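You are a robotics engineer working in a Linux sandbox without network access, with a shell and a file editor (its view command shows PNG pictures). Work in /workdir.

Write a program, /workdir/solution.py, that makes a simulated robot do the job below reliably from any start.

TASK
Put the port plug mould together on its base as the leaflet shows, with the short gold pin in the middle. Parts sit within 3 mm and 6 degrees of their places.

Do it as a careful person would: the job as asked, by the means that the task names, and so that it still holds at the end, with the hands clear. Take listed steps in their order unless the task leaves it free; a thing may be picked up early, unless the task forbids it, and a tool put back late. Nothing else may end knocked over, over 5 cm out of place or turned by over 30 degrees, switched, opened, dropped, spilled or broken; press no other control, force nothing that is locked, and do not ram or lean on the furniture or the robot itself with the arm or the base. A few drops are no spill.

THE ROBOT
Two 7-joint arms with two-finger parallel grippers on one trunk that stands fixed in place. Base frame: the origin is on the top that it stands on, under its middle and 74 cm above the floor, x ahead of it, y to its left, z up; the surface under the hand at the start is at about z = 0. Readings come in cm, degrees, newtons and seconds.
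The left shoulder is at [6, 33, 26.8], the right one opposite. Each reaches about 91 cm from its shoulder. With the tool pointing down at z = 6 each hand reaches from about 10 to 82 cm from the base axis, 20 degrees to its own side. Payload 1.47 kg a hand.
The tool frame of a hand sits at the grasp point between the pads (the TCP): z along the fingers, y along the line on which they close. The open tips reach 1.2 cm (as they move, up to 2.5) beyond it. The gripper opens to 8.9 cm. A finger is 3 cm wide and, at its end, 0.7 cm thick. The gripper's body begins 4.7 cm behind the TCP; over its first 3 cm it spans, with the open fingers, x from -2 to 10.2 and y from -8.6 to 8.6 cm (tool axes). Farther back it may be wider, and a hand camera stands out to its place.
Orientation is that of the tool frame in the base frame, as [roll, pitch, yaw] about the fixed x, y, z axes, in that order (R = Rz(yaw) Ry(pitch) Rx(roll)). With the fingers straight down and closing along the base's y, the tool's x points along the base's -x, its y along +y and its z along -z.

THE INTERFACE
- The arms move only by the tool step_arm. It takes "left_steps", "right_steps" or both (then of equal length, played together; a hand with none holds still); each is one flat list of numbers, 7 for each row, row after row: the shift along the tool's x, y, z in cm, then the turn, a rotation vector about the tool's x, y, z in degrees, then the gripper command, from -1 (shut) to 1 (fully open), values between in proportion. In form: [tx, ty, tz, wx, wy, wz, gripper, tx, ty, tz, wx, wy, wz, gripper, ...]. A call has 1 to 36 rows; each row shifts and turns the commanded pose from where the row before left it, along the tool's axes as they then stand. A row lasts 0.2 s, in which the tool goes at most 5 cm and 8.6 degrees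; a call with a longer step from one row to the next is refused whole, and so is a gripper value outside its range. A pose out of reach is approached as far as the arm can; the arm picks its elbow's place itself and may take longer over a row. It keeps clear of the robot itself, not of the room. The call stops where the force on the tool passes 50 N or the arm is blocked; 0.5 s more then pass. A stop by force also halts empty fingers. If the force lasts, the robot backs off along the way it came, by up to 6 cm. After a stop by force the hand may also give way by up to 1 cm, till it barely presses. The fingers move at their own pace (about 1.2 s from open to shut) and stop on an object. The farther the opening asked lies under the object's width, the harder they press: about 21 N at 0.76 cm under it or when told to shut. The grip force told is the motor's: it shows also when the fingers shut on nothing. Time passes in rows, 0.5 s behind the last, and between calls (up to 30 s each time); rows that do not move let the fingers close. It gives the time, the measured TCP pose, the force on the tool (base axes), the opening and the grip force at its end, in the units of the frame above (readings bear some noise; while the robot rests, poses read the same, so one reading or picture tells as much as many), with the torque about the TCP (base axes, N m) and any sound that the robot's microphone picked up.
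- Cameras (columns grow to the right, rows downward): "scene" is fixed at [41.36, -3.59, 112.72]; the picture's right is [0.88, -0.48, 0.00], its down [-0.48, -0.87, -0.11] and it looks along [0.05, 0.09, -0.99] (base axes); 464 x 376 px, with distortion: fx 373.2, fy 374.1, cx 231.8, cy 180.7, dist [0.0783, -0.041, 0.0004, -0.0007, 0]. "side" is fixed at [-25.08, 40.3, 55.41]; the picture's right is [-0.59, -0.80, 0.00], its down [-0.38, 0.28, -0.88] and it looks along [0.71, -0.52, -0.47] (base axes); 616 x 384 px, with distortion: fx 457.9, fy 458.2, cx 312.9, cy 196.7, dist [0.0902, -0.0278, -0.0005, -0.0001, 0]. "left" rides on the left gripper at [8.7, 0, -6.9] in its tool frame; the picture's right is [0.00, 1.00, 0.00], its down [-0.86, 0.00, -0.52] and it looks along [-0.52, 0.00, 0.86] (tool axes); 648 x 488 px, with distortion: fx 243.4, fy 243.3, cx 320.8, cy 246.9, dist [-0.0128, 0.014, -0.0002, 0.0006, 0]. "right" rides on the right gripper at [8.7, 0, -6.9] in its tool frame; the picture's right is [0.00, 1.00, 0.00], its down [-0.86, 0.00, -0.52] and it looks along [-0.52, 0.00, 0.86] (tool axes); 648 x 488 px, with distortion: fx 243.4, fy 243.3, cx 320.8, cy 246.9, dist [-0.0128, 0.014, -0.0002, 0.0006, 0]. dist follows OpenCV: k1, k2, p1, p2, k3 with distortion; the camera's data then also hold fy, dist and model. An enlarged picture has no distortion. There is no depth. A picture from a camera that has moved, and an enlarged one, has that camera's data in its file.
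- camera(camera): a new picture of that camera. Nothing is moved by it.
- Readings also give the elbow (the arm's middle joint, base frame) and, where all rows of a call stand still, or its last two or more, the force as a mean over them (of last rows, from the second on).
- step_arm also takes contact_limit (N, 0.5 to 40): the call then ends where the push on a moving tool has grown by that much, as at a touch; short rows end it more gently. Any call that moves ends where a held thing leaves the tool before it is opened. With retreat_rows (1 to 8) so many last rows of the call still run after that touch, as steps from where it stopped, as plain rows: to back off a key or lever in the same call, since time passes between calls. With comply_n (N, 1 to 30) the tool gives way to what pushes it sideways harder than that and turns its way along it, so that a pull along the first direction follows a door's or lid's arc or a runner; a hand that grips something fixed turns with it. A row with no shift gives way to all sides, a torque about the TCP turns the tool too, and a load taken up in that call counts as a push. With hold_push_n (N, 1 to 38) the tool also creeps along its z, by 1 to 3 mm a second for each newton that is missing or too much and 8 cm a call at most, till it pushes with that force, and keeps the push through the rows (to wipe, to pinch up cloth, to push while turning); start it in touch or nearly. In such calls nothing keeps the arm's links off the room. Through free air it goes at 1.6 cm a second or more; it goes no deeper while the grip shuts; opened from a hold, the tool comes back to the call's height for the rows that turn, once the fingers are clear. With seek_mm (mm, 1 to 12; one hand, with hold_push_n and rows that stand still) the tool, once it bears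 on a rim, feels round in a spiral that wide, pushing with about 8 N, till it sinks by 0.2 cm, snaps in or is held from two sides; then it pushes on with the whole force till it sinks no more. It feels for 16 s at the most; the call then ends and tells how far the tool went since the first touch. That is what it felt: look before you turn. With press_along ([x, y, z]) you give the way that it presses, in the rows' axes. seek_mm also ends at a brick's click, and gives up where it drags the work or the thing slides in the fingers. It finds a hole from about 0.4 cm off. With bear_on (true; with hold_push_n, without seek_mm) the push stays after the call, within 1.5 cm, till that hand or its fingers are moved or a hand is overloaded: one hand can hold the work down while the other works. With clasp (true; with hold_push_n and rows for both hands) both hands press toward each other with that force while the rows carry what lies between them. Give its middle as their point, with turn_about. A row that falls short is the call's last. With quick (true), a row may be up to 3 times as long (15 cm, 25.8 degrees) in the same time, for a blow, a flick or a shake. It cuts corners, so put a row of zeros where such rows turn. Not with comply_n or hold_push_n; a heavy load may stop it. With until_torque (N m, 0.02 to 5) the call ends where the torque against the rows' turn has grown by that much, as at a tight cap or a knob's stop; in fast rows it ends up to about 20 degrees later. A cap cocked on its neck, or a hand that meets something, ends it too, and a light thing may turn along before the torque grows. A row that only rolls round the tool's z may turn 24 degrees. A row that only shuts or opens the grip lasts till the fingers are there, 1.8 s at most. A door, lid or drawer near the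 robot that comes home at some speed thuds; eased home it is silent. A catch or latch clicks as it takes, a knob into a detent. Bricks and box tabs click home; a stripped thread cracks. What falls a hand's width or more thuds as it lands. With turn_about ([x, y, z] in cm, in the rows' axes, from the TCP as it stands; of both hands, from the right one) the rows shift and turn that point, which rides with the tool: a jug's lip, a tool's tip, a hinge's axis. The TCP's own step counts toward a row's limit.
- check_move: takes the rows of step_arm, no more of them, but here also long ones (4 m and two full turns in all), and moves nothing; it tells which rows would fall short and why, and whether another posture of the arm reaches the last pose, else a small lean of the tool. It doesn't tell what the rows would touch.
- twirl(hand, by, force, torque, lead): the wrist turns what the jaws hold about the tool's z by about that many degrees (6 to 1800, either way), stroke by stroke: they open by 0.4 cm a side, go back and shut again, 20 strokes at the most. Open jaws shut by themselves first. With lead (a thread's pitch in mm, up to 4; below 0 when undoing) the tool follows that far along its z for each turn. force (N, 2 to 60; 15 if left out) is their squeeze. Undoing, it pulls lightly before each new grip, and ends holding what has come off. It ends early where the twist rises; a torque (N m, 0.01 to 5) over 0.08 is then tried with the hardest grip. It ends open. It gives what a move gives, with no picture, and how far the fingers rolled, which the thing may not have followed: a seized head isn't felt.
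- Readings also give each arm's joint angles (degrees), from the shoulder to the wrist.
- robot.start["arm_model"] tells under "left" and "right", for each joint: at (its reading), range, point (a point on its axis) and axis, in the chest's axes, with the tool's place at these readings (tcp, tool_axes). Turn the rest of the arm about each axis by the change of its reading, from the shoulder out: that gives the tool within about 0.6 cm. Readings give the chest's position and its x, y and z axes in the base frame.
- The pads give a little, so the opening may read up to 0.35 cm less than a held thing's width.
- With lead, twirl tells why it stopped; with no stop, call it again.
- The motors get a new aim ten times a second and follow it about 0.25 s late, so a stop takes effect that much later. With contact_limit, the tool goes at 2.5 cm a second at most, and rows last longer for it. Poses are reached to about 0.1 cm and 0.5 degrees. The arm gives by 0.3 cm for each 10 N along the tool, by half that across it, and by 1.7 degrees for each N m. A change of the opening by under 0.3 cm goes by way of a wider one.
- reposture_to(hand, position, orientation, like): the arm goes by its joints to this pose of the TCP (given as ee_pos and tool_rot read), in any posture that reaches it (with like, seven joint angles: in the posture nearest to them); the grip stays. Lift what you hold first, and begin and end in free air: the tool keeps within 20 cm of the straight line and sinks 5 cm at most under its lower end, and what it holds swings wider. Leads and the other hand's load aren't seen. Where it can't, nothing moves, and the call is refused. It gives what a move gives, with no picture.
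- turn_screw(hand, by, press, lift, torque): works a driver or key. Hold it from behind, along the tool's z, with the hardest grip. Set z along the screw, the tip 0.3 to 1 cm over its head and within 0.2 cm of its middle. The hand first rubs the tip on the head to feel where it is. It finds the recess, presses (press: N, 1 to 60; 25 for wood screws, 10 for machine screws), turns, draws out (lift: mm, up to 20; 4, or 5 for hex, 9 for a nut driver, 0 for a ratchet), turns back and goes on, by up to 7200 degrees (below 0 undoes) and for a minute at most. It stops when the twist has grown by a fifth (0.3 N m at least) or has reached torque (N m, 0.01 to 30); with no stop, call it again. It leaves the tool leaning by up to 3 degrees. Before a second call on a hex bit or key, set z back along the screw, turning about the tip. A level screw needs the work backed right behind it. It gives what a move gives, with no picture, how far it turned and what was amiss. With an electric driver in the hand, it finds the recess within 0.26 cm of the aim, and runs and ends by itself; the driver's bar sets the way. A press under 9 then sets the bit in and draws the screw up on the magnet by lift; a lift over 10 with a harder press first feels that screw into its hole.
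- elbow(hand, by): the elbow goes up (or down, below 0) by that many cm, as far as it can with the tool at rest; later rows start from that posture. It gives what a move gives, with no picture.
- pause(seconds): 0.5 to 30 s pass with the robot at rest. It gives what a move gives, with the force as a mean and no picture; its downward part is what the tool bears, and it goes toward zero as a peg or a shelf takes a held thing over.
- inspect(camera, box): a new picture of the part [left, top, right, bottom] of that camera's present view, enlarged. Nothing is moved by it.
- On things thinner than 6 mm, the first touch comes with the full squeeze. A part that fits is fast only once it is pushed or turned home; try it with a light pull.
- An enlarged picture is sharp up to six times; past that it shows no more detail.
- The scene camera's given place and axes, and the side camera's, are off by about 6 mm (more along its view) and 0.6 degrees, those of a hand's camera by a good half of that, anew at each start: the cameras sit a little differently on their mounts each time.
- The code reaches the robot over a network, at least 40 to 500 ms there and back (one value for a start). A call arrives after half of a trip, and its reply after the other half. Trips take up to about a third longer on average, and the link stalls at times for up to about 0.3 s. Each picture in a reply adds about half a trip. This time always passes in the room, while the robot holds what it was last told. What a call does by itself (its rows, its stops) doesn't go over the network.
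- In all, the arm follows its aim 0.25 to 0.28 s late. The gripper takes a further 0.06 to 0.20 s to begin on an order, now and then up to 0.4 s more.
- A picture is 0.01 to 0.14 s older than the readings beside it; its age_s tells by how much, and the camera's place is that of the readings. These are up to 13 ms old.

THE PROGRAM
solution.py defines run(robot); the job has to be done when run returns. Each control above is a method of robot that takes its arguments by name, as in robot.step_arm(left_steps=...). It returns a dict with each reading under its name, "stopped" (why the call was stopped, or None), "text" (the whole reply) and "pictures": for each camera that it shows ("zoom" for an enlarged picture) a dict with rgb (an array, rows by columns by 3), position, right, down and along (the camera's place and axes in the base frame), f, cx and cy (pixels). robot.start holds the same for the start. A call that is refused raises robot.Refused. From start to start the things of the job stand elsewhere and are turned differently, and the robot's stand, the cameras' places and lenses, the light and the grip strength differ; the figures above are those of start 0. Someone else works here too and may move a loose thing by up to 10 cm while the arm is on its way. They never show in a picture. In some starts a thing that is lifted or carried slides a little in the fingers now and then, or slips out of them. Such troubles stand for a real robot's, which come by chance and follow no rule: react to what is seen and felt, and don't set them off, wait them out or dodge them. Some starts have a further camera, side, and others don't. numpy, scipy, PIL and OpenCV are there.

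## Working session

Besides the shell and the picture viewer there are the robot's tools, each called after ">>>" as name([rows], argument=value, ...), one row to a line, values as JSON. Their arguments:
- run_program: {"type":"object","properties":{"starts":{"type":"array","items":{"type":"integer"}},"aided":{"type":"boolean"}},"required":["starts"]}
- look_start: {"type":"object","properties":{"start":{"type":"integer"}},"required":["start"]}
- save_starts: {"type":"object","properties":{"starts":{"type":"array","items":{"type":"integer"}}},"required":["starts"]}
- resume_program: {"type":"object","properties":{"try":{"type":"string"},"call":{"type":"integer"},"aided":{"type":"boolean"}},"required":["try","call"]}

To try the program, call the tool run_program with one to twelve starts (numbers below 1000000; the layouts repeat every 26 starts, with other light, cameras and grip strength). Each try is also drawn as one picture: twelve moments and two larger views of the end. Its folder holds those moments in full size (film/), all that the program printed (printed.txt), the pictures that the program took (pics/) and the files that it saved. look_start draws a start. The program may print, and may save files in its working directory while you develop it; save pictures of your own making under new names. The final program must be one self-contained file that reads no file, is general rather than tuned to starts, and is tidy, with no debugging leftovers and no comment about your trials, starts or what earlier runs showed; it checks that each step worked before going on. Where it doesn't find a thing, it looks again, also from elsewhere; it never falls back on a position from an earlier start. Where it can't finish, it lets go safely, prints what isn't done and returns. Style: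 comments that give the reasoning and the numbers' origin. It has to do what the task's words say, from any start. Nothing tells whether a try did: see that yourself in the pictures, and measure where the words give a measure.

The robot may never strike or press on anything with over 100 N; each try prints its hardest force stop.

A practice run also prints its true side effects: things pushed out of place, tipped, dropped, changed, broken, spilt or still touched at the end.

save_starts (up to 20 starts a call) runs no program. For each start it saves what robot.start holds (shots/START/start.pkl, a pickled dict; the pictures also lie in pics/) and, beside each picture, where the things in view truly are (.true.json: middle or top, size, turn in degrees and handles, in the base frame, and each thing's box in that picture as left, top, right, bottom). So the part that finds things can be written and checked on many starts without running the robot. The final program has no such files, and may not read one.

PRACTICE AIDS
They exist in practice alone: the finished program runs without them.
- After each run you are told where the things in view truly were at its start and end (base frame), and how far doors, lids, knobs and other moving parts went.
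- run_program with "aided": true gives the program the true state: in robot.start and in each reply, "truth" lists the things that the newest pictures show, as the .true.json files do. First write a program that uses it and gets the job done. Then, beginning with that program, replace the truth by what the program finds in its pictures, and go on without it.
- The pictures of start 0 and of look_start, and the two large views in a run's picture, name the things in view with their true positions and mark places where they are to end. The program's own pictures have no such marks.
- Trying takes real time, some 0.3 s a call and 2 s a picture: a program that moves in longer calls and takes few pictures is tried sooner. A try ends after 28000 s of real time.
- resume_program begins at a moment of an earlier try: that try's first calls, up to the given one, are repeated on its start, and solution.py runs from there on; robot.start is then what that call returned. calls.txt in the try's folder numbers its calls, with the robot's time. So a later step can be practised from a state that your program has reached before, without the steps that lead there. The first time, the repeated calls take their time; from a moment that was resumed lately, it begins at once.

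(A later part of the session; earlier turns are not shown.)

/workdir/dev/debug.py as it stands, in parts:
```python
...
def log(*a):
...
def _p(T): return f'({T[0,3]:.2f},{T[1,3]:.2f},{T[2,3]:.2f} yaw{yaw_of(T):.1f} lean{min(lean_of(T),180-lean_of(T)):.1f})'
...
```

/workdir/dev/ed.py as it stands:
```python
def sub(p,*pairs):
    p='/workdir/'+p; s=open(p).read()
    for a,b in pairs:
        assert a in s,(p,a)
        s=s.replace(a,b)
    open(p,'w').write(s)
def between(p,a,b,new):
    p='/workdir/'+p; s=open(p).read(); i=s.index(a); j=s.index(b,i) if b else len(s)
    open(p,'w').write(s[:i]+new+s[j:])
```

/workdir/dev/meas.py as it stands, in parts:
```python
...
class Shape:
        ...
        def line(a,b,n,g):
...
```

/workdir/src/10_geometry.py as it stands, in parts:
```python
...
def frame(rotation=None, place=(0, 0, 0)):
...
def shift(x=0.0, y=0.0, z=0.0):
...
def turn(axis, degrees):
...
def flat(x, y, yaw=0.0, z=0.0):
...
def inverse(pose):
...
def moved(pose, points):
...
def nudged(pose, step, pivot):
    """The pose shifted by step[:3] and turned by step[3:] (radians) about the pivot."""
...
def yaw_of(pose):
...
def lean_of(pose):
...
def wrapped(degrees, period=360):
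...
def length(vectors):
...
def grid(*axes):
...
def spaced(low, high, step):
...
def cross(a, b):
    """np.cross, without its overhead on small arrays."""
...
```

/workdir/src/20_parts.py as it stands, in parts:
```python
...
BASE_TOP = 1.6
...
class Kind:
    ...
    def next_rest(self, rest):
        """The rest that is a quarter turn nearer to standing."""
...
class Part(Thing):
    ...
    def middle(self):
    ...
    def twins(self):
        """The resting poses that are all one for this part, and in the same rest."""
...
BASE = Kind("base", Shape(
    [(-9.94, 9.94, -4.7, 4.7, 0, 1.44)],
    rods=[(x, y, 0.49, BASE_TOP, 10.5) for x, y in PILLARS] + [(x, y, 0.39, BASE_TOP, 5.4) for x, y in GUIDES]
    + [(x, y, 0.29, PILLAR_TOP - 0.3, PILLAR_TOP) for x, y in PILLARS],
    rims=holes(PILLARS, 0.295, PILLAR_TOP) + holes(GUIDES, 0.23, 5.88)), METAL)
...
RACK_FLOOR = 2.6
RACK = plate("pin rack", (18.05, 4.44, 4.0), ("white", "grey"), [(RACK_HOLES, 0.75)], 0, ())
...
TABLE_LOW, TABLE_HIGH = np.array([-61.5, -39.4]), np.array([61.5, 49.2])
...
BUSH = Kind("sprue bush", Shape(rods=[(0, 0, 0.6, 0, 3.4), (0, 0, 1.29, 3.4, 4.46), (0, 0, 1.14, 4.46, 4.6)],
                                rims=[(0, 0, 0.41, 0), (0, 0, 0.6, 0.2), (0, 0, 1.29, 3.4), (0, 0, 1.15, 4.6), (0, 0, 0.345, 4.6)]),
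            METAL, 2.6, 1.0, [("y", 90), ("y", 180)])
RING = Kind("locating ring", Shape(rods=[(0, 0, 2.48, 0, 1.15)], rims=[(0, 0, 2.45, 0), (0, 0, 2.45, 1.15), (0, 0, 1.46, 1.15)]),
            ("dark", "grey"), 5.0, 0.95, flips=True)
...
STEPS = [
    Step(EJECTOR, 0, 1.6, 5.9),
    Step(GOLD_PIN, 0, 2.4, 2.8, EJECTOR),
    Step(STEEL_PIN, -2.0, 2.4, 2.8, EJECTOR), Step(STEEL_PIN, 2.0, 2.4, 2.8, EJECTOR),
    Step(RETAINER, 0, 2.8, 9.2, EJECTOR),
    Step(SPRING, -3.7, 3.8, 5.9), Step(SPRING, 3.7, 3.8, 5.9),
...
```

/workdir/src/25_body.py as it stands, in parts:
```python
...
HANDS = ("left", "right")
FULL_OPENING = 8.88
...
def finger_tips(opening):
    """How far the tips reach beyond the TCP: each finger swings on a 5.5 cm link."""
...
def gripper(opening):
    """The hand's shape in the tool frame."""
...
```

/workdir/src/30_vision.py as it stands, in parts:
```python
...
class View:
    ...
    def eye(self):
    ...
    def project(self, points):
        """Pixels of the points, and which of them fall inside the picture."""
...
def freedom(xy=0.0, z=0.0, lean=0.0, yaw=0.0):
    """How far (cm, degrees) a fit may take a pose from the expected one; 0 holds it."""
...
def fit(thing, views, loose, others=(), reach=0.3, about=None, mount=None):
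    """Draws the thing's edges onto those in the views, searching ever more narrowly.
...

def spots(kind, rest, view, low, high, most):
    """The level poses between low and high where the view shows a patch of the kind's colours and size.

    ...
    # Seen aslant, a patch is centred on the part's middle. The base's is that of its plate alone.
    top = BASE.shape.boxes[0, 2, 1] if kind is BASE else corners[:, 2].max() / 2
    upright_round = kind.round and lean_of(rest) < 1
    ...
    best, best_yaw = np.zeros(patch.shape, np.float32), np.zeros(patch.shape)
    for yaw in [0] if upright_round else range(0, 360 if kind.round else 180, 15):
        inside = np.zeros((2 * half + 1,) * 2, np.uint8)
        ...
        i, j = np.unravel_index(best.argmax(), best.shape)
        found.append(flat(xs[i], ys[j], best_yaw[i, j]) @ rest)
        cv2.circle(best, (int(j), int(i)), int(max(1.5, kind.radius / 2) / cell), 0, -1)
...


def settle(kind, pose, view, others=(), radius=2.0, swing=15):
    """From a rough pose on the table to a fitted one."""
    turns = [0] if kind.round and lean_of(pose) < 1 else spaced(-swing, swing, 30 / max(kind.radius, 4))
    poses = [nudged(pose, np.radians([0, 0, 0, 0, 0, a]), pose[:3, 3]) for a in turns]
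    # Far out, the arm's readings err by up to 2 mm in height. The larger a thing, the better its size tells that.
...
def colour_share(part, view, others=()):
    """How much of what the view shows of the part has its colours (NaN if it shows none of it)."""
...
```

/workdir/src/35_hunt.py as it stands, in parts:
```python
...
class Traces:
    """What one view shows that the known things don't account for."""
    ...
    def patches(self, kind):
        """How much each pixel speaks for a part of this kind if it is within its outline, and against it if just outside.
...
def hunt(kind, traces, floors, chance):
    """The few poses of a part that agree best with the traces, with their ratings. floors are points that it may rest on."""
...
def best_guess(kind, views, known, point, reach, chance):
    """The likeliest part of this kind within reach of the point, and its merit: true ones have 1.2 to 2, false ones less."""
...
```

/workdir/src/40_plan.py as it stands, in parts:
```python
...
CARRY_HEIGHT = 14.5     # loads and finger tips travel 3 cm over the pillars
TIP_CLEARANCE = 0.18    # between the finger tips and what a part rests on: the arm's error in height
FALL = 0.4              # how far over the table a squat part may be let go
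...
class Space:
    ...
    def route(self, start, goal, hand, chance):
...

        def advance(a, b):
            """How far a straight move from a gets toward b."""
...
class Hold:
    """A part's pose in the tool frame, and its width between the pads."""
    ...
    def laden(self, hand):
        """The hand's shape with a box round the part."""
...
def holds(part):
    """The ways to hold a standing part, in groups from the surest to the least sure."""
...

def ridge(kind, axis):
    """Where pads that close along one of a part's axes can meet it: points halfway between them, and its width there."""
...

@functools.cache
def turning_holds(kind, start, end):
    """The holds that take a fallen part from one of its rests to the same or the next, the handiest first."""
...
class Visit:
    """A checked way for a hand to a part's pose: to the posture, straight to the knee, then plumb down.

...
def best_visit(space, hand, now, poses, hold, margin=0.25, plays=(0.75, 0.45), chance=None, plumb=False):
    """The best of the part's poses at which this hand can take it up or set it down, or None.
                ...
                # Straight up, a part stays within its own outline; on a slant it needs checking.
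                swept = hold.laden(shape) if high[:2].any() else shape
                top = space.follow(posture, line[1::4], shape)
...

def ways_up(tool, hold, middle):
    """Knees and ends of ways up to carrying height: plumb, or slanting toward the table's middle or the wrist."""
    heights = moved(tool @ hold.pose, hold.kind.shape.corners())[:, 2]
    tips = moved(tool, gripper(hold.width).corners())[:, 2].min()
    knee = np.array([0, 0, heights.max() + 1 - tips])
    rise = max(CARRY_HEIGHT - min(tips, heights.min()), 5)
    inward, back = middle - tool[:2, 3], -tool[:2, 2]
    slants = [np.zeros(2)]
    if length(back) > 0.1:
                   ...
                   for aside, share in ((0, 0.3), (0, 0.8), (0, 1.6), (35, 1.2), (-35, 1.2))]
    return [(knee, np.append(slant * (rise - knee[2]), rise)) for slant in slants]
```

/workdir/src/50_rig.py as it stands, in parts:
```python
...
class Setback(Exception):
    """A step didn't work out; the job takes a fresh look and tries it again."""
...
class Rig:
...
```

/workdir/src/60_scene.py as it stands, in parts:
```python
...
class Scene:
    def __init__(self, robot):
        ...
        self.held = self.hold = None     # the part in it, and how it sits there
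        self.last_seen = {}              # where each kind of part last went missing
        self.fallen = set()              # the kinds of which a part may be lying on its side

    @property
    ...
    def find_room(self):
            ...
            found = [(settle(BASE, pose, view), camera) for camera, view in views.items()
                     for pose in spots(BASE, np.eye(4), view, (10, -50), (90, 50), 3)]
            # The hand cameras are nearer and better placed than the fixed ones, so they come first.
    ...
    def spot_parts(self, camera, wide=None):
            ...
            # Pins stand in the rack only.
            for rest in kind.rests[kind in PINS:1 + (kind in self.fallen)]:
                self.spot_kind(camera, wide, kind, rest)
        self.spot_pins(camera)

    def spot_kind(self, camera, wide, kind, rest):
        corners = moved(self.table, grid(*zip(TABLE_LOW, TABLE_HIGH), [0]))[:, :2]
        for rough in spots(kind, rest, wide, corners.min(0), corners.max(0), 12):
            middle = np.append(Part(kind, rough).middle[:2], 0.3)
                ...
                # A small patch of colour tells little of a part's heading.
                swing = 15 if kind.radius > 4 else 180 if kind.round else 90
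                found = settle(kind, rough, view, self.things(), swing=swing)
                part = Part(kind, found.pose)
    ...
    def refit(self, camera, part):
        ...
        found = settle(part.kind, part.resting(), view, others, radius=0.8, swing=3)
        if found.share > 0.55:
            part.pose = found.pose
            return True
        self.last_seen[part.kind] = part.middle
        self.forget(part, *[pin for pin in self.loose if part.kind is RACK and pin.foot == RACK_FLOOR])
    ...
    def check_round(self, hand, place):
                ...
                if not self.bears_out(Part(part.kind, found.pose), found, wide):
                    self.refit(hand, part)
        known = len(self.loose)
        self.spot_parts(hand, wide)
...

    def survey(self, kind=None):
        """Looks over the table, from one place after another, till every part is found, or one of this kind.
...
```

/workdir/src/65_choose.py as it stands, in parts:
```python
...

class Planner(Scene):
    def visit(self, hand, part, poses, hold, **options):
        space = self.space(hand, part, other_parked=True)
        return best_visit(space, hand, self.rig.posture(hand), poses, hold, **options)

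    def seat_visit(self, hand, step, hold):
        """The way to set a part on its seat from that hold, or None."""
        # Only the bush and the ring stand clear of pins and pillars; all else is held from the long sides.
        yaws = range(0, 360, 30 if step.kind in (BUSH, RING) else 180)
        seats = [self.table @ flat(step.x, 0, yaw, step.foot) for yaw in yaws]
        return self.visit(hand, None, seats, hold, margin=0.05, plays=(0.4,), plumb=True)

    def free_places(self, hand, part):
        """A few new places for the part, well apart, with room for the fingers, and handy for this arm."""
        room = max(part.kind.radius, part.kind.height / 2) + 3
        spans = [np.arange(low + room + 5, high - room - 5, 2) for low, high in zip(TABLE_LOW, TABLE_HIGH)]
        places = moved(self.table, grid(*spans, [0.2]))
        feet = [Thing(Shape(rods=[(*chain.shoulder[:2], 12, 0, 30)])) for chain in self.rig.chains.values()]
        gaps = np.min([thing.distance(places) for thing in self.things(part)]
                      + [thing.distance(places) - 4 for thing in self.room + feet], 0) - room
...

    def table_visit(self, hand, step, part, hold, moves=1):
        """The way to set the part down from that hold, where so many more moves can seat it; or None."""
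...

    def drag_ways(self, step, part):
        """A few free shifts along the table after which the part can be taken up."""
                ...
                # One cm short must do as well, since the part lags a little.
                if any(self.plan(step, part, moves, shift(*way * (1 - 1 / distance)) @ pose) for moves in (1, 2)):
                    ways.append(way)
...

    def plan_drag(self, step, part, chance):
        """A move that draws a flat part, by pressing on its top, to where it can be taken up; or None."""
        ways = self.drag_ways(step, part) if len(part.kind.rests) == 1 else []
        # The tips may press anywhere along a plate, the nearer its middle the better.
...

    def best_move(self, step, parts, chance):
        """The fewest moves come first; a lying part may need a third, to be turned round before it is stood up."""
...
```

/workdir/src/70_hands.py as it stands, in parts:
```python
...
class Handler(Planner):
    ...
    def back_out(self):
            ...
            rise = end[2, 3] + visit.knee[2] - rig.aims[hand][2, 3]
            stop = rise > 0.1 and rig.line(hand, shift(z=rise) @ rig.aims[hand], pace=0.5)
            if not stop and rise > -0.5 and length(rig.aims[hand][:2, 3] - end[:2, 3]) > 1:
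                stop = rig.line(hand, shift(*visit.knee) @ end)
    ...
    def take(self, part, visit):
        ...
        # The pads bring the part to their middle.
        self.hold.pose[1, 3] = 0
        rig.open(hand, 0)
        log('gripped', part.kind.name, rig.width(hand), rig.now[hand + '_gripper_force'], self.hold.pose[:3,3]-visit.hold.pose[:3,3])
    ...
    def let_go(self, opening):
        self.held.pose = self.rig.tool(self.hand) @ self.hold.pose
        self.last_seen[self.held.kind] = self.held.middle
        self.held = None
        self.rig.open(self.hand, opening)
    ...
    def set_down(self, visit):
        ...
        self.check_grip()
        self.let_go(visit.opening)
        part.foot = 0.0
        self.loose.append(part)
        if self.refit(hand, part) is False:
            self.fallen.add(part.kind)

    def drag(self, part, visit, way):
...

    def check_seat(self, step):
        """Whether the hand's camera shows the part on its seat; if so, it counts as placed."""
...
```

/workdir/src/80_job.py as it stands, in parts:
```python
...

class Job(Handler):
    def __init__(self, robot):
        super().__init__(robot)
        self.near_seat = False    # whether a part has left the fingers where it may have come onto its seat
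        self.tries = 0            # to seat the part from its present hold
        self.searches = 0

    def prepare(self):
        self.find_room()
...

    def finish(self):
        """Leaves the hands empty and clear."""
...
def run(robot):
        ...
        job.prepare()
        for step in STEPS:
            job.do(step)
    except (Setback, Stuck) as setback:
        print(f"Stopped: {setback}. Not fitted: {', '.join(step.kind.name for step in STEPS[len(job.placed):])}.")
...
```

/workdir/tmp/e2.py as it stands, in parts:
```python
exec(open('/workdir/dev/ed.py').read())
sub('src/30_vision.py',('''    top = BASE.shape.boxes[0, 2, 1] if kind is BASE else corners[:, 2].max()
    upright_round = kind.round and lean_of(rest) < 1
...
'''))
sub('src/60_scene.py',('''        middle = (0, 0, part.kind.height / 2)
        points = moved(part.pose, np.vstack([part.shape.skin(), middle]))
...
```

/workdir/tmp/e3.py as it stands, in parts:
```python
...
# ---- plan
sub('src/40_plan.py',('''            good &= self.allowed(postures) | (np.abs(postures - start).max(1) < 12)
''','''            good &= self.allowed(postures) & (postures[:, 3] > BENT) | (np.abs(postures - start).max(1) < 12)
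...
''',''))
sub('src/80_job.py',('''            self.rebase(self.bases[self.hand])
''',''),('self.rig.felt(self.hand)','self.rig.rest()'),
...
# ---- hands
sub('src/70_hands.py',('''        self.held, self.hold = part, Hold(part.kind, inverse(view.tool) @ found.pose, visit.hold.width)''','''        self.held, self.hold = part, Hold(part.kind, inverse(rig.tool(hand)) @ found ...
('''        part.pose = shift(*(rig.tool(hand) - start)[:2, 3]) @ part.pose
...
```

View /workdir/tmp/a.png

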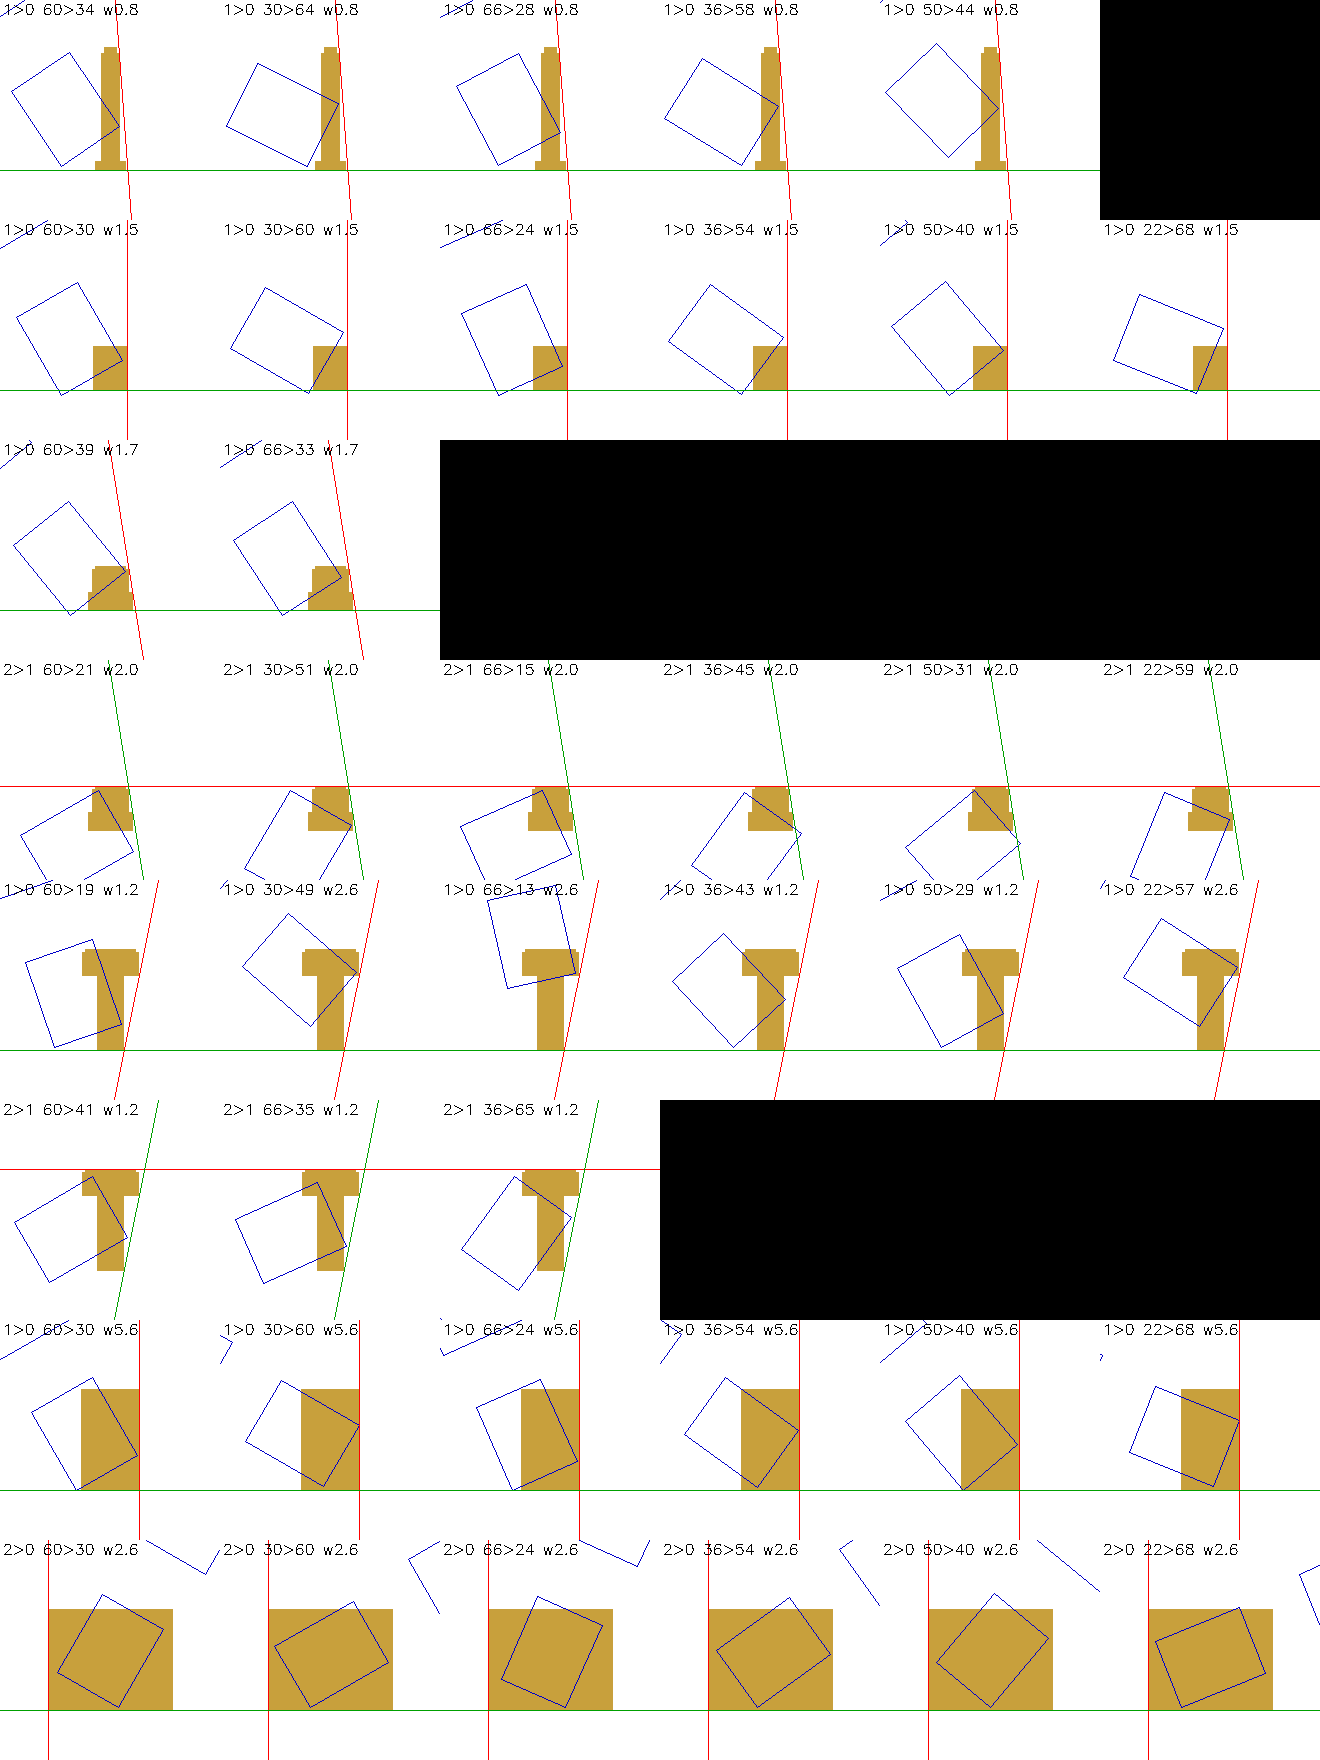

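```bash
cd /workdir; cat > tmp/e.py <<'EOF'
exec(open('/workdir/dev/ed.py').read())
between('src/40_plan.py','def ridge(','@functools.cache\ndef turning_holds','''def profile(kind, axis):
    """A part as pads see it that close along one of its axes: points halfway between them, its width at each,
    and whether a pad can bear there. A round part offers only the line along its side, or the middle of its end.
    """
    rods, extent = kind.shape.rods, np.ptp(kind.shape.corners(), axis=0)
    if kind.round and axis == 1:
        points = grid(np.linspace(-1, 1, 11) * kind.radius, [0], spaced(0, extent[2], 0.05))
        radii = (rods[:, 2] * (rods[:, 3] <= points[:, 2:]) * (points[:, 2:] <= rods[:, 4])).max(1)
        return points, 2 * np.sqrt(np.maximum(radii ** 2 - points[:, 0] ** 2, 0)), points[:, 0] == 0
    half = np.where(np.arange(3) == axis, 0, 0.2 if kind.round else extent / 2)
    points = kind.middle + grid(*[spaced(-size, size, 0.2) for size in half])
    return points, np.full(len(points), kind.height if axis == 2 else extent[axis]), np.full(len(points), True)


def turning_hold(kind, start, end, across, tilt, aside):
    """The firmest hold in which a part can be taken from one rest and set down in another, or None.

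    The pads close along across, one of the part's axes, and the hand leans by tilt at the start.
    aside, unless 0, is about how far their middle is to be from the part's.
    """
    points, widths, bearing = profile(kind, int(np.abs(across).argmax()))
    down = across * (across @ start[2, :3]) - start[2, :3]
    down /= length(down)
    tool = frame(np.column_stack([cross(across, down), across, down]), kind.middle) @ turn("y", tilt)
    if widths.max() > FULL_OPENING - 1 or lean_of(end @ tool) < 180 - 68:
        return None
    x, _, z = moved(inverse(tool), points).T
    hand, best = gripper(widths.max() + 1).corners() - (0, 0, finger_tips(widths.max() + 1)), (-1, None)
    # A squat part may be let go a little over the table, which lets the pads take more of it.
    for along, fall in itertools.product(spaced(-4.5, 4.5, 0.1), (0, FALL) if kind.height < 3 else (0,)):
        # The tips go as deep as the table allows in both rests, while the part stays 1.5 cm from the palm.
        deep = min(z.min() + 5.5, *[(moved(rest @ tool @ shift(along), hand)[:, 2].min() - lowest) / -(rest @ tool)[2, 2]
                                    for rest, lowest in ((start, TIP_CLEARANCE), (end, TIP_CLEARANCE - fall))])
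        outside = np.max([np.abs(x - along) - 1.6, z - deep, deep - 4 - z], 0)
        # The pads meet the widest piece that they cover or nearly cover, and give by 1 mm each.
        touching = bearing & (outside < 0) & (widths > widths[outside < 0.12].max(initial=0) - 0.2)
        if touching.sum() > 7 and outside[touching].min() < -0.15:
            span, width = math.hypot(np.ptp(x[touching]), np.ptp(z[touching])), widths[touching].max()
            merit = (min(span, 1.5) - fall / 2 - 0.05 * math.hypot(x[touching].mean(), z[touching].mean())
                     - 0.2 * abs(along - aside) * bool(aside))
            if merit > best[0]:
                best = merit, Hold(kind, inverse(tool @ shift(along, 0, deep - finger_tips(width))), width)
    return best[1]


''')
between('src/40_plan.py','def ways_up(','    rise = max(','''def ways_up(tool, hold, middle):
    """Knees and ends of ways up to carrying height: plumb, or slanting toward the table's middle or the wrist."""
    heights = moved(tool @ hold.pose, hold.kind.shape.corners())[:, 2]
    tips = moved(tool, gripper(hold.width).corners())[:, 2].min()
    # Pads that lean sideways must leave the part along their own faces.
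    up = (0, 0, 1) - tool[:3, 1] * tool[2, 1] * (abs(tool[2, 1]) > 0.12)
    knee = up / up[2] * (heights.max() + 1 - tips)
''')
sub('src/40_plan.py',
('''    rise = max(CARRY_HEIGHT - min(tips, heights.min()), 5)''','''    rise = max(CARRY_HEIGHT - min(tips, heights.min()), knee[2] + 2, 5)'''),
('''np.append(slant * (rise - knee[2]), rise))''','''np.append(knee[:2] + slant * (rise - knee[2]), rise))'''),
('''swept = hold.laden(shape) if high[:2].any() else shape''','''swept = hold.laden(shape) if (high - knee)[:2].any() else shape'''),
('''straight to the knee, then plumb down.''','''straight to the knee, then down.'''),
)

# ---- planner
between('src/65_choose.py','class Planner(','    def free_places(','''class Planner(Scene):
    def visit(self, hand, part, poses, hold, but=(), **options):
        if part and (part.rest or part.astray):
            # A fallen part lies close to what it rests on or has rolled against.
            options = {"margin": 0.1, "plays": (0.75, 0.45, 0.25), **options}
        space = self.space(hand, part, *but, other_parked=True)
        return best_visit(space, hand, self.rig.posture(hand), poses, hold, **options)

    def step_for(self, part):
        return next(step for step in STEPS[len(self.placed):] if step.kind is part.kind)

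    def seat_visit(self, hand, step, hold, but=()):
        """The way to set a part on its seat from that hold, or None; but are things that will be gone by then."""
        # Only the bush and the ring stand clear of pins and pillars; all else is held from the long sides.
        yaws = range(0, 360, 30 if step.kind in (BUSH, RING) else 180)
        seats = [self.table @ flat(step.x, 0, yaw, step.foot) for yaw in yaws]
        return self.visit(hand, None, seats, hold, but, margin=0.05, plays=(0.4,), plumb=True)

''')
between('src/65_choose.py','    def table_visit(','    def drag_ways(','''    def table_visit(self, hand, part, hold, rest=0, anyhow=False):
        """The way to set the part down from that hold in that rest, or None.

        Unless any way will do, it must be possible to take it from there to its seat, or to its next rest.
        """
        kind = part.kind
        fall = max(TIP_CLEARANCE - moved(hold.tool(kind.rests[rest]), gripper(hold.width + 1).corners())[:, 2].min(), 0)
        for place in self.free_places(hand, part) if fall < FALL + 0.15 else ():
            poses = [flat(*place, yaw) @ kind.rests[rest] for yaw in range(0, 360, 20)]
            if rest and not anyhow:
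                onward = [self.visit(hand, part, poses, later) for later in turning_holds(kind, rest, kind.next_rest(rest))[:3]]
                poses = [twin for visit in onward if visit for twin in Part(kind, visit.pose).twins()]
            visit = poses and self.visit(hand, part, [shift(z=fall) @ pose for pose in poses], hold)
            if visit and (rest or anyhow or self.plan(part, False, shift(z=-fall) @ visit.pose)):
                return visit
        return None

    def plan(self, part, by_table, pose=None, chance=None):
        """The move that takes a standing part to its seat, or first to a better place on the table; or None.

        pose is where an earlier move would leave the part; with chance, any posture may take it up.
        """
        resting = part if pose is None else Part(part.kind, pose)
        gone = [other for other in self.loose if other is part or other.astray]
        for rank, group in enumerate(holds(resting)):
            options = []
            for hold, hand in itertools.product(group, HANDS):
                up = self.visit(hand, resting, resting.twins(), hold, [part], chance=chance)
                down = up and (self.table_visit(hand, part, hold) if by_table else self.seat_visit(hand, self.step_for(part), hold, gone))
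                if down:
                    # A change of hands takes a little longer.
                    cost = 3 * rank + up.cost + down.cost + (hand != self.hand)
                    options.append(Move(part, up, down if by_table else None, cost=cost))
            if options:
                return min(options, key=lambda move: move.cost)
        return None

    def plan_turn(self, part, chance):
        """A move that turns a fallen part a quarter turn toward standing, or takes it to where that can be done."""
        for rest in (part.kind.next_rest(part.rest), part.rest):
            for hold in turning_holds(part.kind, part.rest, rest):
                for hand in sorted(HANDS, key=lambda hand: hand != self.hand):
                    up = self.visit(hand, part, part.twins(), hold, chance=chance)
                    down = up and self.table_visit(hand, part, hold, rest)
                    if down:
                        return Move(part, up, down)
        return None

''')
sub('src/65_choose.py',
('''def drag_ways(self, step, part):''','''def drag_ways(self, part):'''),
('''                if any(self.plan(step, part, moves, shift(*way * (1 - 1 / distance)) @ pose) for moves in (1, 2)):''',
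 '''                short = flat(*(pose[:3, 3] + way * (1 - 1 / distance))[:2], yaw_of(pose))
                if any(self.plan(part, by_table, short) for by_table in (False, True)):'''),
('''def plan_drag(self, step, part, chance):''','''def plan_drag(self, part, chance):'''),
('''self.drag_ways(step, part) if len(part.kind.rests) == 1 else []''','''self.drag_ways(part) if part.kind.radius > 2 * part.kind.height else []'''),
)
between('src/65_choose.py','    def best_move(',None,'''    def best_move(self, parts, chance, may_seat=True):
        """The best move with one of these parts: the fewer moves are left to its seat, the better."""
        standing = [part for part in parts if not part.rest]
        for by_table in (False, True) if may_seat else (True,):
            options = [self.plan(part, by_table, chance=chance) for part in standing]
            if any(options):
                return min(filter(None, options), key=lambda move: move.cost)
        moves = (self.plan_turn(part, chance) if part.rest else self.plan_drag(part, chance) for part in parts)
        return next(filter(None, moves), None)

    def choose(self, step):
        """The next move toward this step: with one of its parts, or first with another that is astray or in the way."""
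        strays = sorted((part for part in self.loose if part.astray), key=lambda part: -part.heights().max())
        for chance, stray in itertools.product((None, self.chance), strays):
            move = self.best_move([stray], chance, may_seat=stray.kind is step.kind and len(strays) == 1)
            if move:
                return move
        parts = [part for part in self.loose if part.kind is step.kind]
        # Nothing is seated over a part that has come to rest on the mould.
        blocking = [stray for stray in strays if (np.abs(moved(inverse(self.table), stray.middle)[:2]) < (8, 3.5)).all()]
        parts = blocking or parts
        near = sorted(((min(other.distance(part.middle[None])[0] for part in parts), i, other)
                       for i, other in enumerate(self.loose) if other not in parts and other.kind is not RACK and other.foot != RACK_FLOOR))
        for chance in (None, self.chance):
            move = None if blocking else self.best_move(parts, chance)
            for gap, _, other in near[:3]:
                if move is None and gap < 18:
                    self.forget(other)
                    helps = self.best_move(parts, chance, not blocking)
                    self.loose.append(other)
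                    move = helps and self.best_move([other], None, may_seat=False)
            if move:
                return move
        raise Setback(f"no way to take up the {parts[0].kind.name}")
''')

# ---- scene
sub('src/60_scene.py',
('''        self.fallen = set()              # the kinds of which a part may be lying on its side
''',''),
('''        self.last_seen = {}              # where each kind of part last went missing''','''        self.lost = {}                   # where each kind of part has lately gone missing'''),
('''            for rest in kind.rests[kind in PINS:1 + (kind in self.fallen)]:
                self.spot_kind(camera, wide, kind, rest)''','''            if kind not in PINS:
                self.spot_kind(camera, wide, kind)'''),
('''def spot_kind(self, camera, wide, kind, rest):''','''def spot_kind(self, camera, wide, kind):'''),
('''spots(kind, rest, wide, corners.min(0)''','''spots(kind, wide, corners.min(0)'''),
('''spots(BASE, np.eye(4), view,''','''spots(BASE, view,'''),
('''swing = 15 if kind.radius > 4 else 180 if kind.round else 90
                found = settle(kind, rough, view, self.things(), swing=swing)''','''found = settle(kind, rough, view, self.things(), swing=15 if kind.radius > 4 else 90)'''),
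('''        self.last_seen[part.kind] = part.middle''','''        self.lost[part.kind] = part.middle'''),
('''        if found.share > 0.55:
            part.pose = found.pose''','''        # A part on its side shows fewer clear edges, the spring least of all.
        if found.share > 0.55 or part.rest and found.share > 0.35 and colour_share(Part(part.kind, found.pose), view, others) > 0.6:
            part.pose = found.pose'''),
)
between('src/60_scene.py','    def survey(',None,'''    def look_round(self, point, distance, stances):
        """Aims the camera of the hand at work, or else the other's. Gives whether one of them got there."""
        return any(self.aim_camera(hand, point, distance, list(stances)) for hand in sorted(HANDS, key=lambda h: h != self.hand))

    def views_round(self, point, reach):
        """Pictures of all within reach of a point, from three sides and from straight above."""
        corners = point + grid([-reach, reach], [-reach, reach], [0])
        sides = [(range(heading - 30, heading + 31, 15), (0, -15, 15)) for heading in (-100, 0, 100)] + [(range(-90, 91, 30), (-28,))]
        views = [self.rig.look(self.hand, corners) for side in sides if self.look_round(point, 28, list(itertools.product(*side)))]
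        return [view for view in views if view]

    def examine(self, point):
        """Looks for the missing parts round a place, however they may have come to rest: widely, then each closely."""
        views = self.views_round(point, 11)
        for kind in self.missing() * 2 if views else ():
            if kind in self.missing():
                part, merit = best_guess(kind, views, self.things(), point, 11, self.chance)
                log('EXAMINE wide', kind.name, _p(part.pose), f'{merit:.2f}', len(views))
                close = self.views_round(part.middle, kind.size + 1.5) if merit > 0.88 else None
                if close:
                    part, merit = best_guess(kind, close, self.things(), part.middle, 2, self.chance)
                    log('EXAMINE close', kind.name, _p(part.pose), f'{merit:.2f}', len(close), 'foot', part.foot)
                    if merit > 1.15:
                        self.loose.append(part)

    def odd_spot(self, kind, wide, examined):
        """Where the view shows something unknown that is like the kind, away from the places examined; or None."""
        traces = Traces(wide, self.things())
        places = moved(self.table, grid(*[spaced(low, high, 0.4) for low, high in zip(TABLE_LOW, TABLE_HIGH)], [0.5]))
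        pixels, inside = wide.project(places)
        x, y = pixels[inside].astype(int).T
        places = places[inside][traces.patches(kind)[y, x, 0] == 1]
        for other in examined:
            places = places[length(places - other) > 8]
        if len(places):
            pose, rating = hunt(kind, [traces], places * (1, 1, 0), self.chance)[0]
            log('ODD', kind.name, _p(pose), f'{rating:.2f}')
            if rating > 0.8:
                return moved(pose, kind.middle)
        return None

    def survey(self, kind=None):
        """Looks over the table, from one place after another, till every part is found, or all of this kind.

        The search for one kind begins where it went missing, allows for a fall, and goes round a second time from nearer by.
        """
        # Over the table's middle and its ends, then round the mast, which hides much.
        stations = [*moved(self.table, [(0, 5, 0), (30, 0, 0), (-30, 0, 0), (40, 20, 0), (-40, 20, 0), (40, -20, 0),
                                        (-40, -20, 0)]), *np.array([(8, 0, 0), (0, 12, 0), (0, -12, 0)])]
        likely, examined = [], []
        if kind in self.lost:
            likely = [self.lost.pop(kind) * (1, 1, 0), self.table[:3, 3]]
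            stations = sorted(stations + likely[:1], key=lambda station: length(station - likely[0]))

        def done():
            return kind not in self.missing() if kind else not self.missing()

        for (distance, tilts), station in itertools.product([(48, (-25, -10)), (34, (10, 25))][:2 if kind else 1], stations):
            if not done() and self.look_round(station, distance, list(itertools.product(range(-120, 121, 30), tilts))):
                wide = self.rig.look(self.hand)
                self.spot_parts(self.hand, wide)
                for point in [None, *likely, None] if kind else ():
                    point = self.odd_spot(kind, wide, examined) if point is None and not done() else point
                    if not done() and point is not None and all(length(point * (1, 1, 0) - other) > 6 for other in examined):
                        examined.append(point * (1, 1, 0))
                        self.examine(point * (1, 1, 0) + (0, 0, 2))
''')
between('src/30_vision.py','def spots(','    cell =','''def spots(kind, view, low, high, most):
    """The standing poses between low and high where the view shows a patch of the kind's colours and size."""
    corners = kind.shape.corners()
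    # Seen aslant, a patch is centred on the part's middle. The base's is that of its plate alone.
    top = BASE_TOP if kind is BASE else kind.height / 2
''')
sub('src/30_vision.py',('''[0] if upright_round else range(0, 360 if kind.round else 180, 15)''','''[0] if kind.round else range(0, 180, 15)'''),
('''best_yaw[i, j]) @ rest)''','''best_yaw[i, j]))'''),('top = BASE_TOP if kind is BASE','top = BASE.shape.boxes[0, 2, 1] if kind is BASE'),
('''    poses = [nudged(pose, np.radians([0, 0, 0, 0, 0, a]), pose[:3, 3]) for a in turns]''','''    poses = [nudged(pose, np.radians([0, 0, 0, 0, 0, a]), moved(pose, kind.middle)) for a in turns]'''))

# ---- hands
sub('src/70_hands.py',
('''            stop = rise > 0.1 and rig.line(hand, shift(z=rise) @ rig.aims[hand], pace=0.5)''','''            stop = rise > 0.1 and rig.line(hand, shift(*visit.knee * rise / visit.knee[2]) @ rig.aims[hand], pace=0.5)'''),
('''length(rig.aims[hand][:2, 3] - end[:2, 3]) > 1:''','''length((rig.aims[hand] - shift(*visit.knee) @ end)[:2, 3]) > 1:'''),
('''        self.hold.pose[1, 3] = 0
''','''        self.hold.pose[1, 3] -= moved(self.hold.pose, part.kind.middle)[1]
'''),
('''        self.last_seen[self.held.kind] = self.held.middle
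''',''),
('''        if self.refit(hand, part) is False:
            self.fallen.add(part.kind)
''','''        self.refit(hand, part)
'''),
('''        self.let_go(visit.opening)
        part.foot = 0.0
''','''        self.let_go(visit.opening)
        rest = part.kind.rests[Part(part.kind, visit.pose).rest]
        part.pose, part.foot = flat(*part.middle[:2], yaw_of(part.pose @ inverse(rest))) @ rest, 0.0
'''),
)
between('src/70_hands.py','    def check_seat(',None,'''    def see_seated(self, step):
        """The part, if the hand's camera shows it on its seat."""
        host = self.host_of(step)
        view = self.see_mould(host)
        if view is None:
            return None
        part = Part(step.kind, host.pose @ shift(step.x, 0, step.foot - host.foot), step.foot)
        found = fit(part, [view], freedom(xy=0.1, z=0.03 * step.kind.radius, yaw=0 if step.kind.round else 1), self.things())
        log('seated', part.kind.name, (inverse(part.pose) @ found.pose)[:3, 3], found.share, found.count, colour_share(Part(part.kind, found.pose), view, self.things()))
        return Part(step.kind, found.pose, step.foot) if found.share > 0.55 and length((found.pose - part.pose)[:3, 3]) < 0.25 else None

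    def find_seated(self, step):
        """The part, if it is on its seat as seen from where the hand is, or else from one of two sides."""
        seat, part = moved(self.table, (step.x, 0, step.foot)), self.see_seated(step)
        for headings in (range(-120, 0, 30), range(30, 121, 30)):
            if not part and self.aim_camera(self.hand, seat, 25, [(heading, 0) for heading in headings]):
                part = self.see_seated(step)
        if not part:
            self.lost.setdefault(step.kind, seat)
        return part
''')

# ---- job
between('src/80_job.py','class Job(','    def prepare(','''class Job(Handler):
    def __init__(self, robot):
        super().__init__(robot)
        self.released = None    # where a part has just left the fingers, unless it was set on the table
        self.tries = 0          # to seat the part from its present hold
        self.searches = 0       # for the next step's part, in vain

''')
between('src/80_job.py','    def advance(','    def finish(','''    def advance(self):
        """Does the next thing that the job needs."""
        step = STEPS[len(self.placed)]
        self.lost = {kind: place for kind, place in self.lost.items() if kind in self.missing()}
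        if self.held:
            self.tries += 1
            visit = self.held.kind is step.kind and self.tries <= 3 and self.seat_visit(self.hand, step, self.hold)
            if not visit:
                return self.put_away()
            self.seat(step, visit)
            self.released = visit.pose[:3, 3]
        elif self.released is not None:
            self.review(step)
        elif self.lost:
            self.survey(next(iter(self.lost)))
        elif not any(part.kind is step.kind for part in self.loose):
            self.searches += 1
            if self.searches > 2:
                raise Stuck(f"the {step.kind.name} is not to be found")
            self.survey(step.kind)
        else:
            self.searches = 0
            self.fetch(step)

    def fetch(self, step):
        for part in self.loose:
            # The search for a part may show it on its seat after all.
            if part.kind is step.kind and length(moved(inverse(self.table), part.pose[:3, 3]) - (step.x, 0, step.foot)) < 0.2:
                if part.slant < 2 and not part.rest and (part.kind.round or abs(wrapped(yaw_of(inverse(self.table) @ part.pose), 180)) < 2):
                    self.forget(part)
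                    part.pose = self.table @ flat(step.x, 0, 0, step.foot)
                    part.foot = step.foot
                    return self.placed.append(part)
        move = self.choose(step)
        log('=== MOVE', move.part.kind.name, move.up.hand, _p(move.part.pose), 'rest', move.part.rest, 'tool', _p(move.up.hold.tool(move.up.pose)), 'drag' if move.way is not None else ('put', _p(move.down.pose)) if move.down else 'seat')
        if move.way is not None:
            return self.drag(move.part, move.up, move.way)
        # A part that is bound for the table is not to be tried on its seat.
        self.tries = 3 * bool(move.down)
        self.take(move.part, move.up)
        if move.down:
            self.set_down(self.visit(self.hand, None, [move.down.pose], self.hold) or move.down)

    def put_away(self):
        """Sets the held part down, to be taken afresh."""
        for anyhow, rest in itertools.product((False, True), range(len(self.held.kind.rests))):
            visit = self.table_visit(self.hand, self.held, self.hold, rest, anyhow)
            if visit:
                return self.set_down(visit)
        raise Setback(f"no place to set the {self.held.kind.name} down")

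    def review(self, step):
        """After a part has left the fingers: finds out how far the mould really is."""
        near, self.released = length(self.released[:2] - self.table[:2, 3]) < 10, None
        part = near and step.kind in self.missing() and self.find_seated(step)
        if part:
            self.placed.append(part)
        # The pins stand loose till the retainer plate is on, so any of them may have been knocked over.
        if self.placed and self.placed[-1].kind in PINS:
            pins, self.placed = self.placed[1:], self.placed[:1]
            self.loose += pins
            for its_step, pin in zip(STEPS[1:], pins):
                self.forget(pin)
                pin = pin if pin is part else self.find_seated(its_step)
                # One that would stand in the way of a missing one must come out again.
                if pin:
                    (self.placed if its_step is STEPS[len(self.placed)] else self.loose).append(pin)

    def recover(self):
        """After a setback: takes note of a part that has left the fingers, and gets the hand clear."""
        self.rig.rest()
        try:
            self.check_grip()
        except Setback:
            self.released = self.lost[self.held.kind] = self.rig.tool(self.hand)[:3, 3]
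            self.held = None
            # Shut fingers might still catch on it.
            self.rig.open(self.hand, self.below[0].opening if self.below else FULL_OPENING)
        self.back_out()

    def assemble(self):
        """A step takes three to ten actions, a fall some more; it is given up when they bring no progress."""
        reasons, farthest = [], 0
        while len(self.placed) < len(STEPS):
            if len(self.placed) > farthest:
                reasons, farthest = [], len(self.placed)
            reasons.append(None)
            try:
                self.advance()
            except Setback as setback:
                reasons[-1] = str(setback)
                log('SETBACK', setback); print('setback', STEPS[len(self.placed)].kind.name, str(setback)[:100])
                for _ in range(2):
                    with contextlib.suppress(Setback):
                        self.recover()
                        break
            if len(reasons) > 70 or reasons[-1] and reasons.count(reasons[-1]) > 7:
                raise Stuck(reasons[-1] or "too many moves have come to nothing")

''')
sub('src/80_job.py',('''        for step in STEPS:
            job.do(step)
''','''        job.assemble()
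'''))
EOF
python3 tmp/e.py; grep -n "last_seen\|fallen\b\|upright" src/*.py; cat tmp/t25.py; export OMP_NUM_THREADS=1; python3 tmp/t54.py
```

```text
src/35_hunt.py:4:# Finding a part that has fallen, and may rest in any way, in pictures from several sides
src/40_plan.py:282:    """The holds that take a fallen part from one of its rests to the same or the next, the handiest first."""
src/60_scene.py:7:# Upper arm upright, hand high and turned a little inward: clear of the wall and of the other arm's work.
src/65_choose.py:17:            # A fallen part lies close to what it rests on or has rolled against.
src/65_choose.py:87:        """A move that turns a fallen part a quarter turn toward standing, or takes it to where that can be done."""
exec(open('/workdir/dev/fake.py').read())
def play(s,steps=STEPS):
    txt=''
    for step in steps:
        if not [p for p in s.loose if p.kind is step.kind]: txt+=f' [no {step.kind.name}]'
        else:
          for k in range(6):
            t1=time.time()
            try: m=s.choose(step)
            except Setback: part=[p for p in s.loose if p.kind is step.kind][0]; s.forget(part); txt+=f' <{step.kind.name}({part.pose[0,3]:.0f},{part.pose[1,3]:.0f},{wrapped(yaw_of(part.pose),180):.0f}) NONE>'; break
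            part,up=m.part,m.up; h=up.hand; what='drag' if m.way is not None else 'put' if m.down else 'seat'
            if what!='seat' or tilt_of(up)>15: txt+=f' <{what} {part.kind.name}({part.pose[0,3]:.0f},{part.pose[1,3]:.0f}) {h[0]} t{tilt_of(up)} {time.time()-t1:.0f}s>'
            if s.hand and h!=s.hand:
                if s.space(s.hand).route(s.rig.posture(s.hand),PARKED,gripper(8.8),s.chance) is None: txt+=' NOPARK'
                put(s,s.hand,PARKED)
            s.hand=h; t1=time.time()
            r1=s.space(h).route(s.rig.posture(h),up.posture,gripper(up.opening),s.chance); put(s,h,up.posture); r2=[]
            if what=='drag': part.pose=shift(*m.way)@part.pose
            else:
                s.forget(part); down=m.down or s.seat_visit(h,step,up.hold)
                r2=s.space(h).route(up.posture,down.posture,up.hold.laden(gripper(up.hold.width)),s.chance); put(s,h,down.posture)
                if m.down: s.loose.append(Part(part.kind,down.pose))
            if r1 is None or r2 is None: txt+=f' NOROUTE {step.kind.name} {r1 is None} {r2 is None}'
            elif len(r1)+len(r2)>5 or time.time()-t1>3: txt+=f' route {step.kind.name} {len(r1)} {len(r2)} {time.time()-t1:.0f}s'
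            if what=='seat': break
        s.placed.append(Part(step.kind,s.table@shift(step.x,0,step.foot),step.foot))
    return txt
if __name__=='__main__':
  for n in map(int,sys.argv[1:]):
    t=time.time(); print(n,play(fake(n)),round(time.time()-t),flush=True)
gold pin 1 0 5 0.1s
gold pin 1 1 24 0.4s
spring 1 0 6 0.1s
spring 1 1 48 0.7s
core insert 1 0 2 0.1s
core insert 1 1 48 0.7s
core insert 2 1 6 0.1s
core insert 2 2 24 0.4s
sprue bush 1 0 6 0.1s
sprue bush 1 1 30 0.4s
sprue bush 2 1 3 0.0s
sprue bush 2 2 24 0.2s
spacer block 1 0 6 0.1s
spacer block 1 1 48 0.5s
spacer block 2 0 6 0.1s
spacer block 2 2 48 0.5s
```

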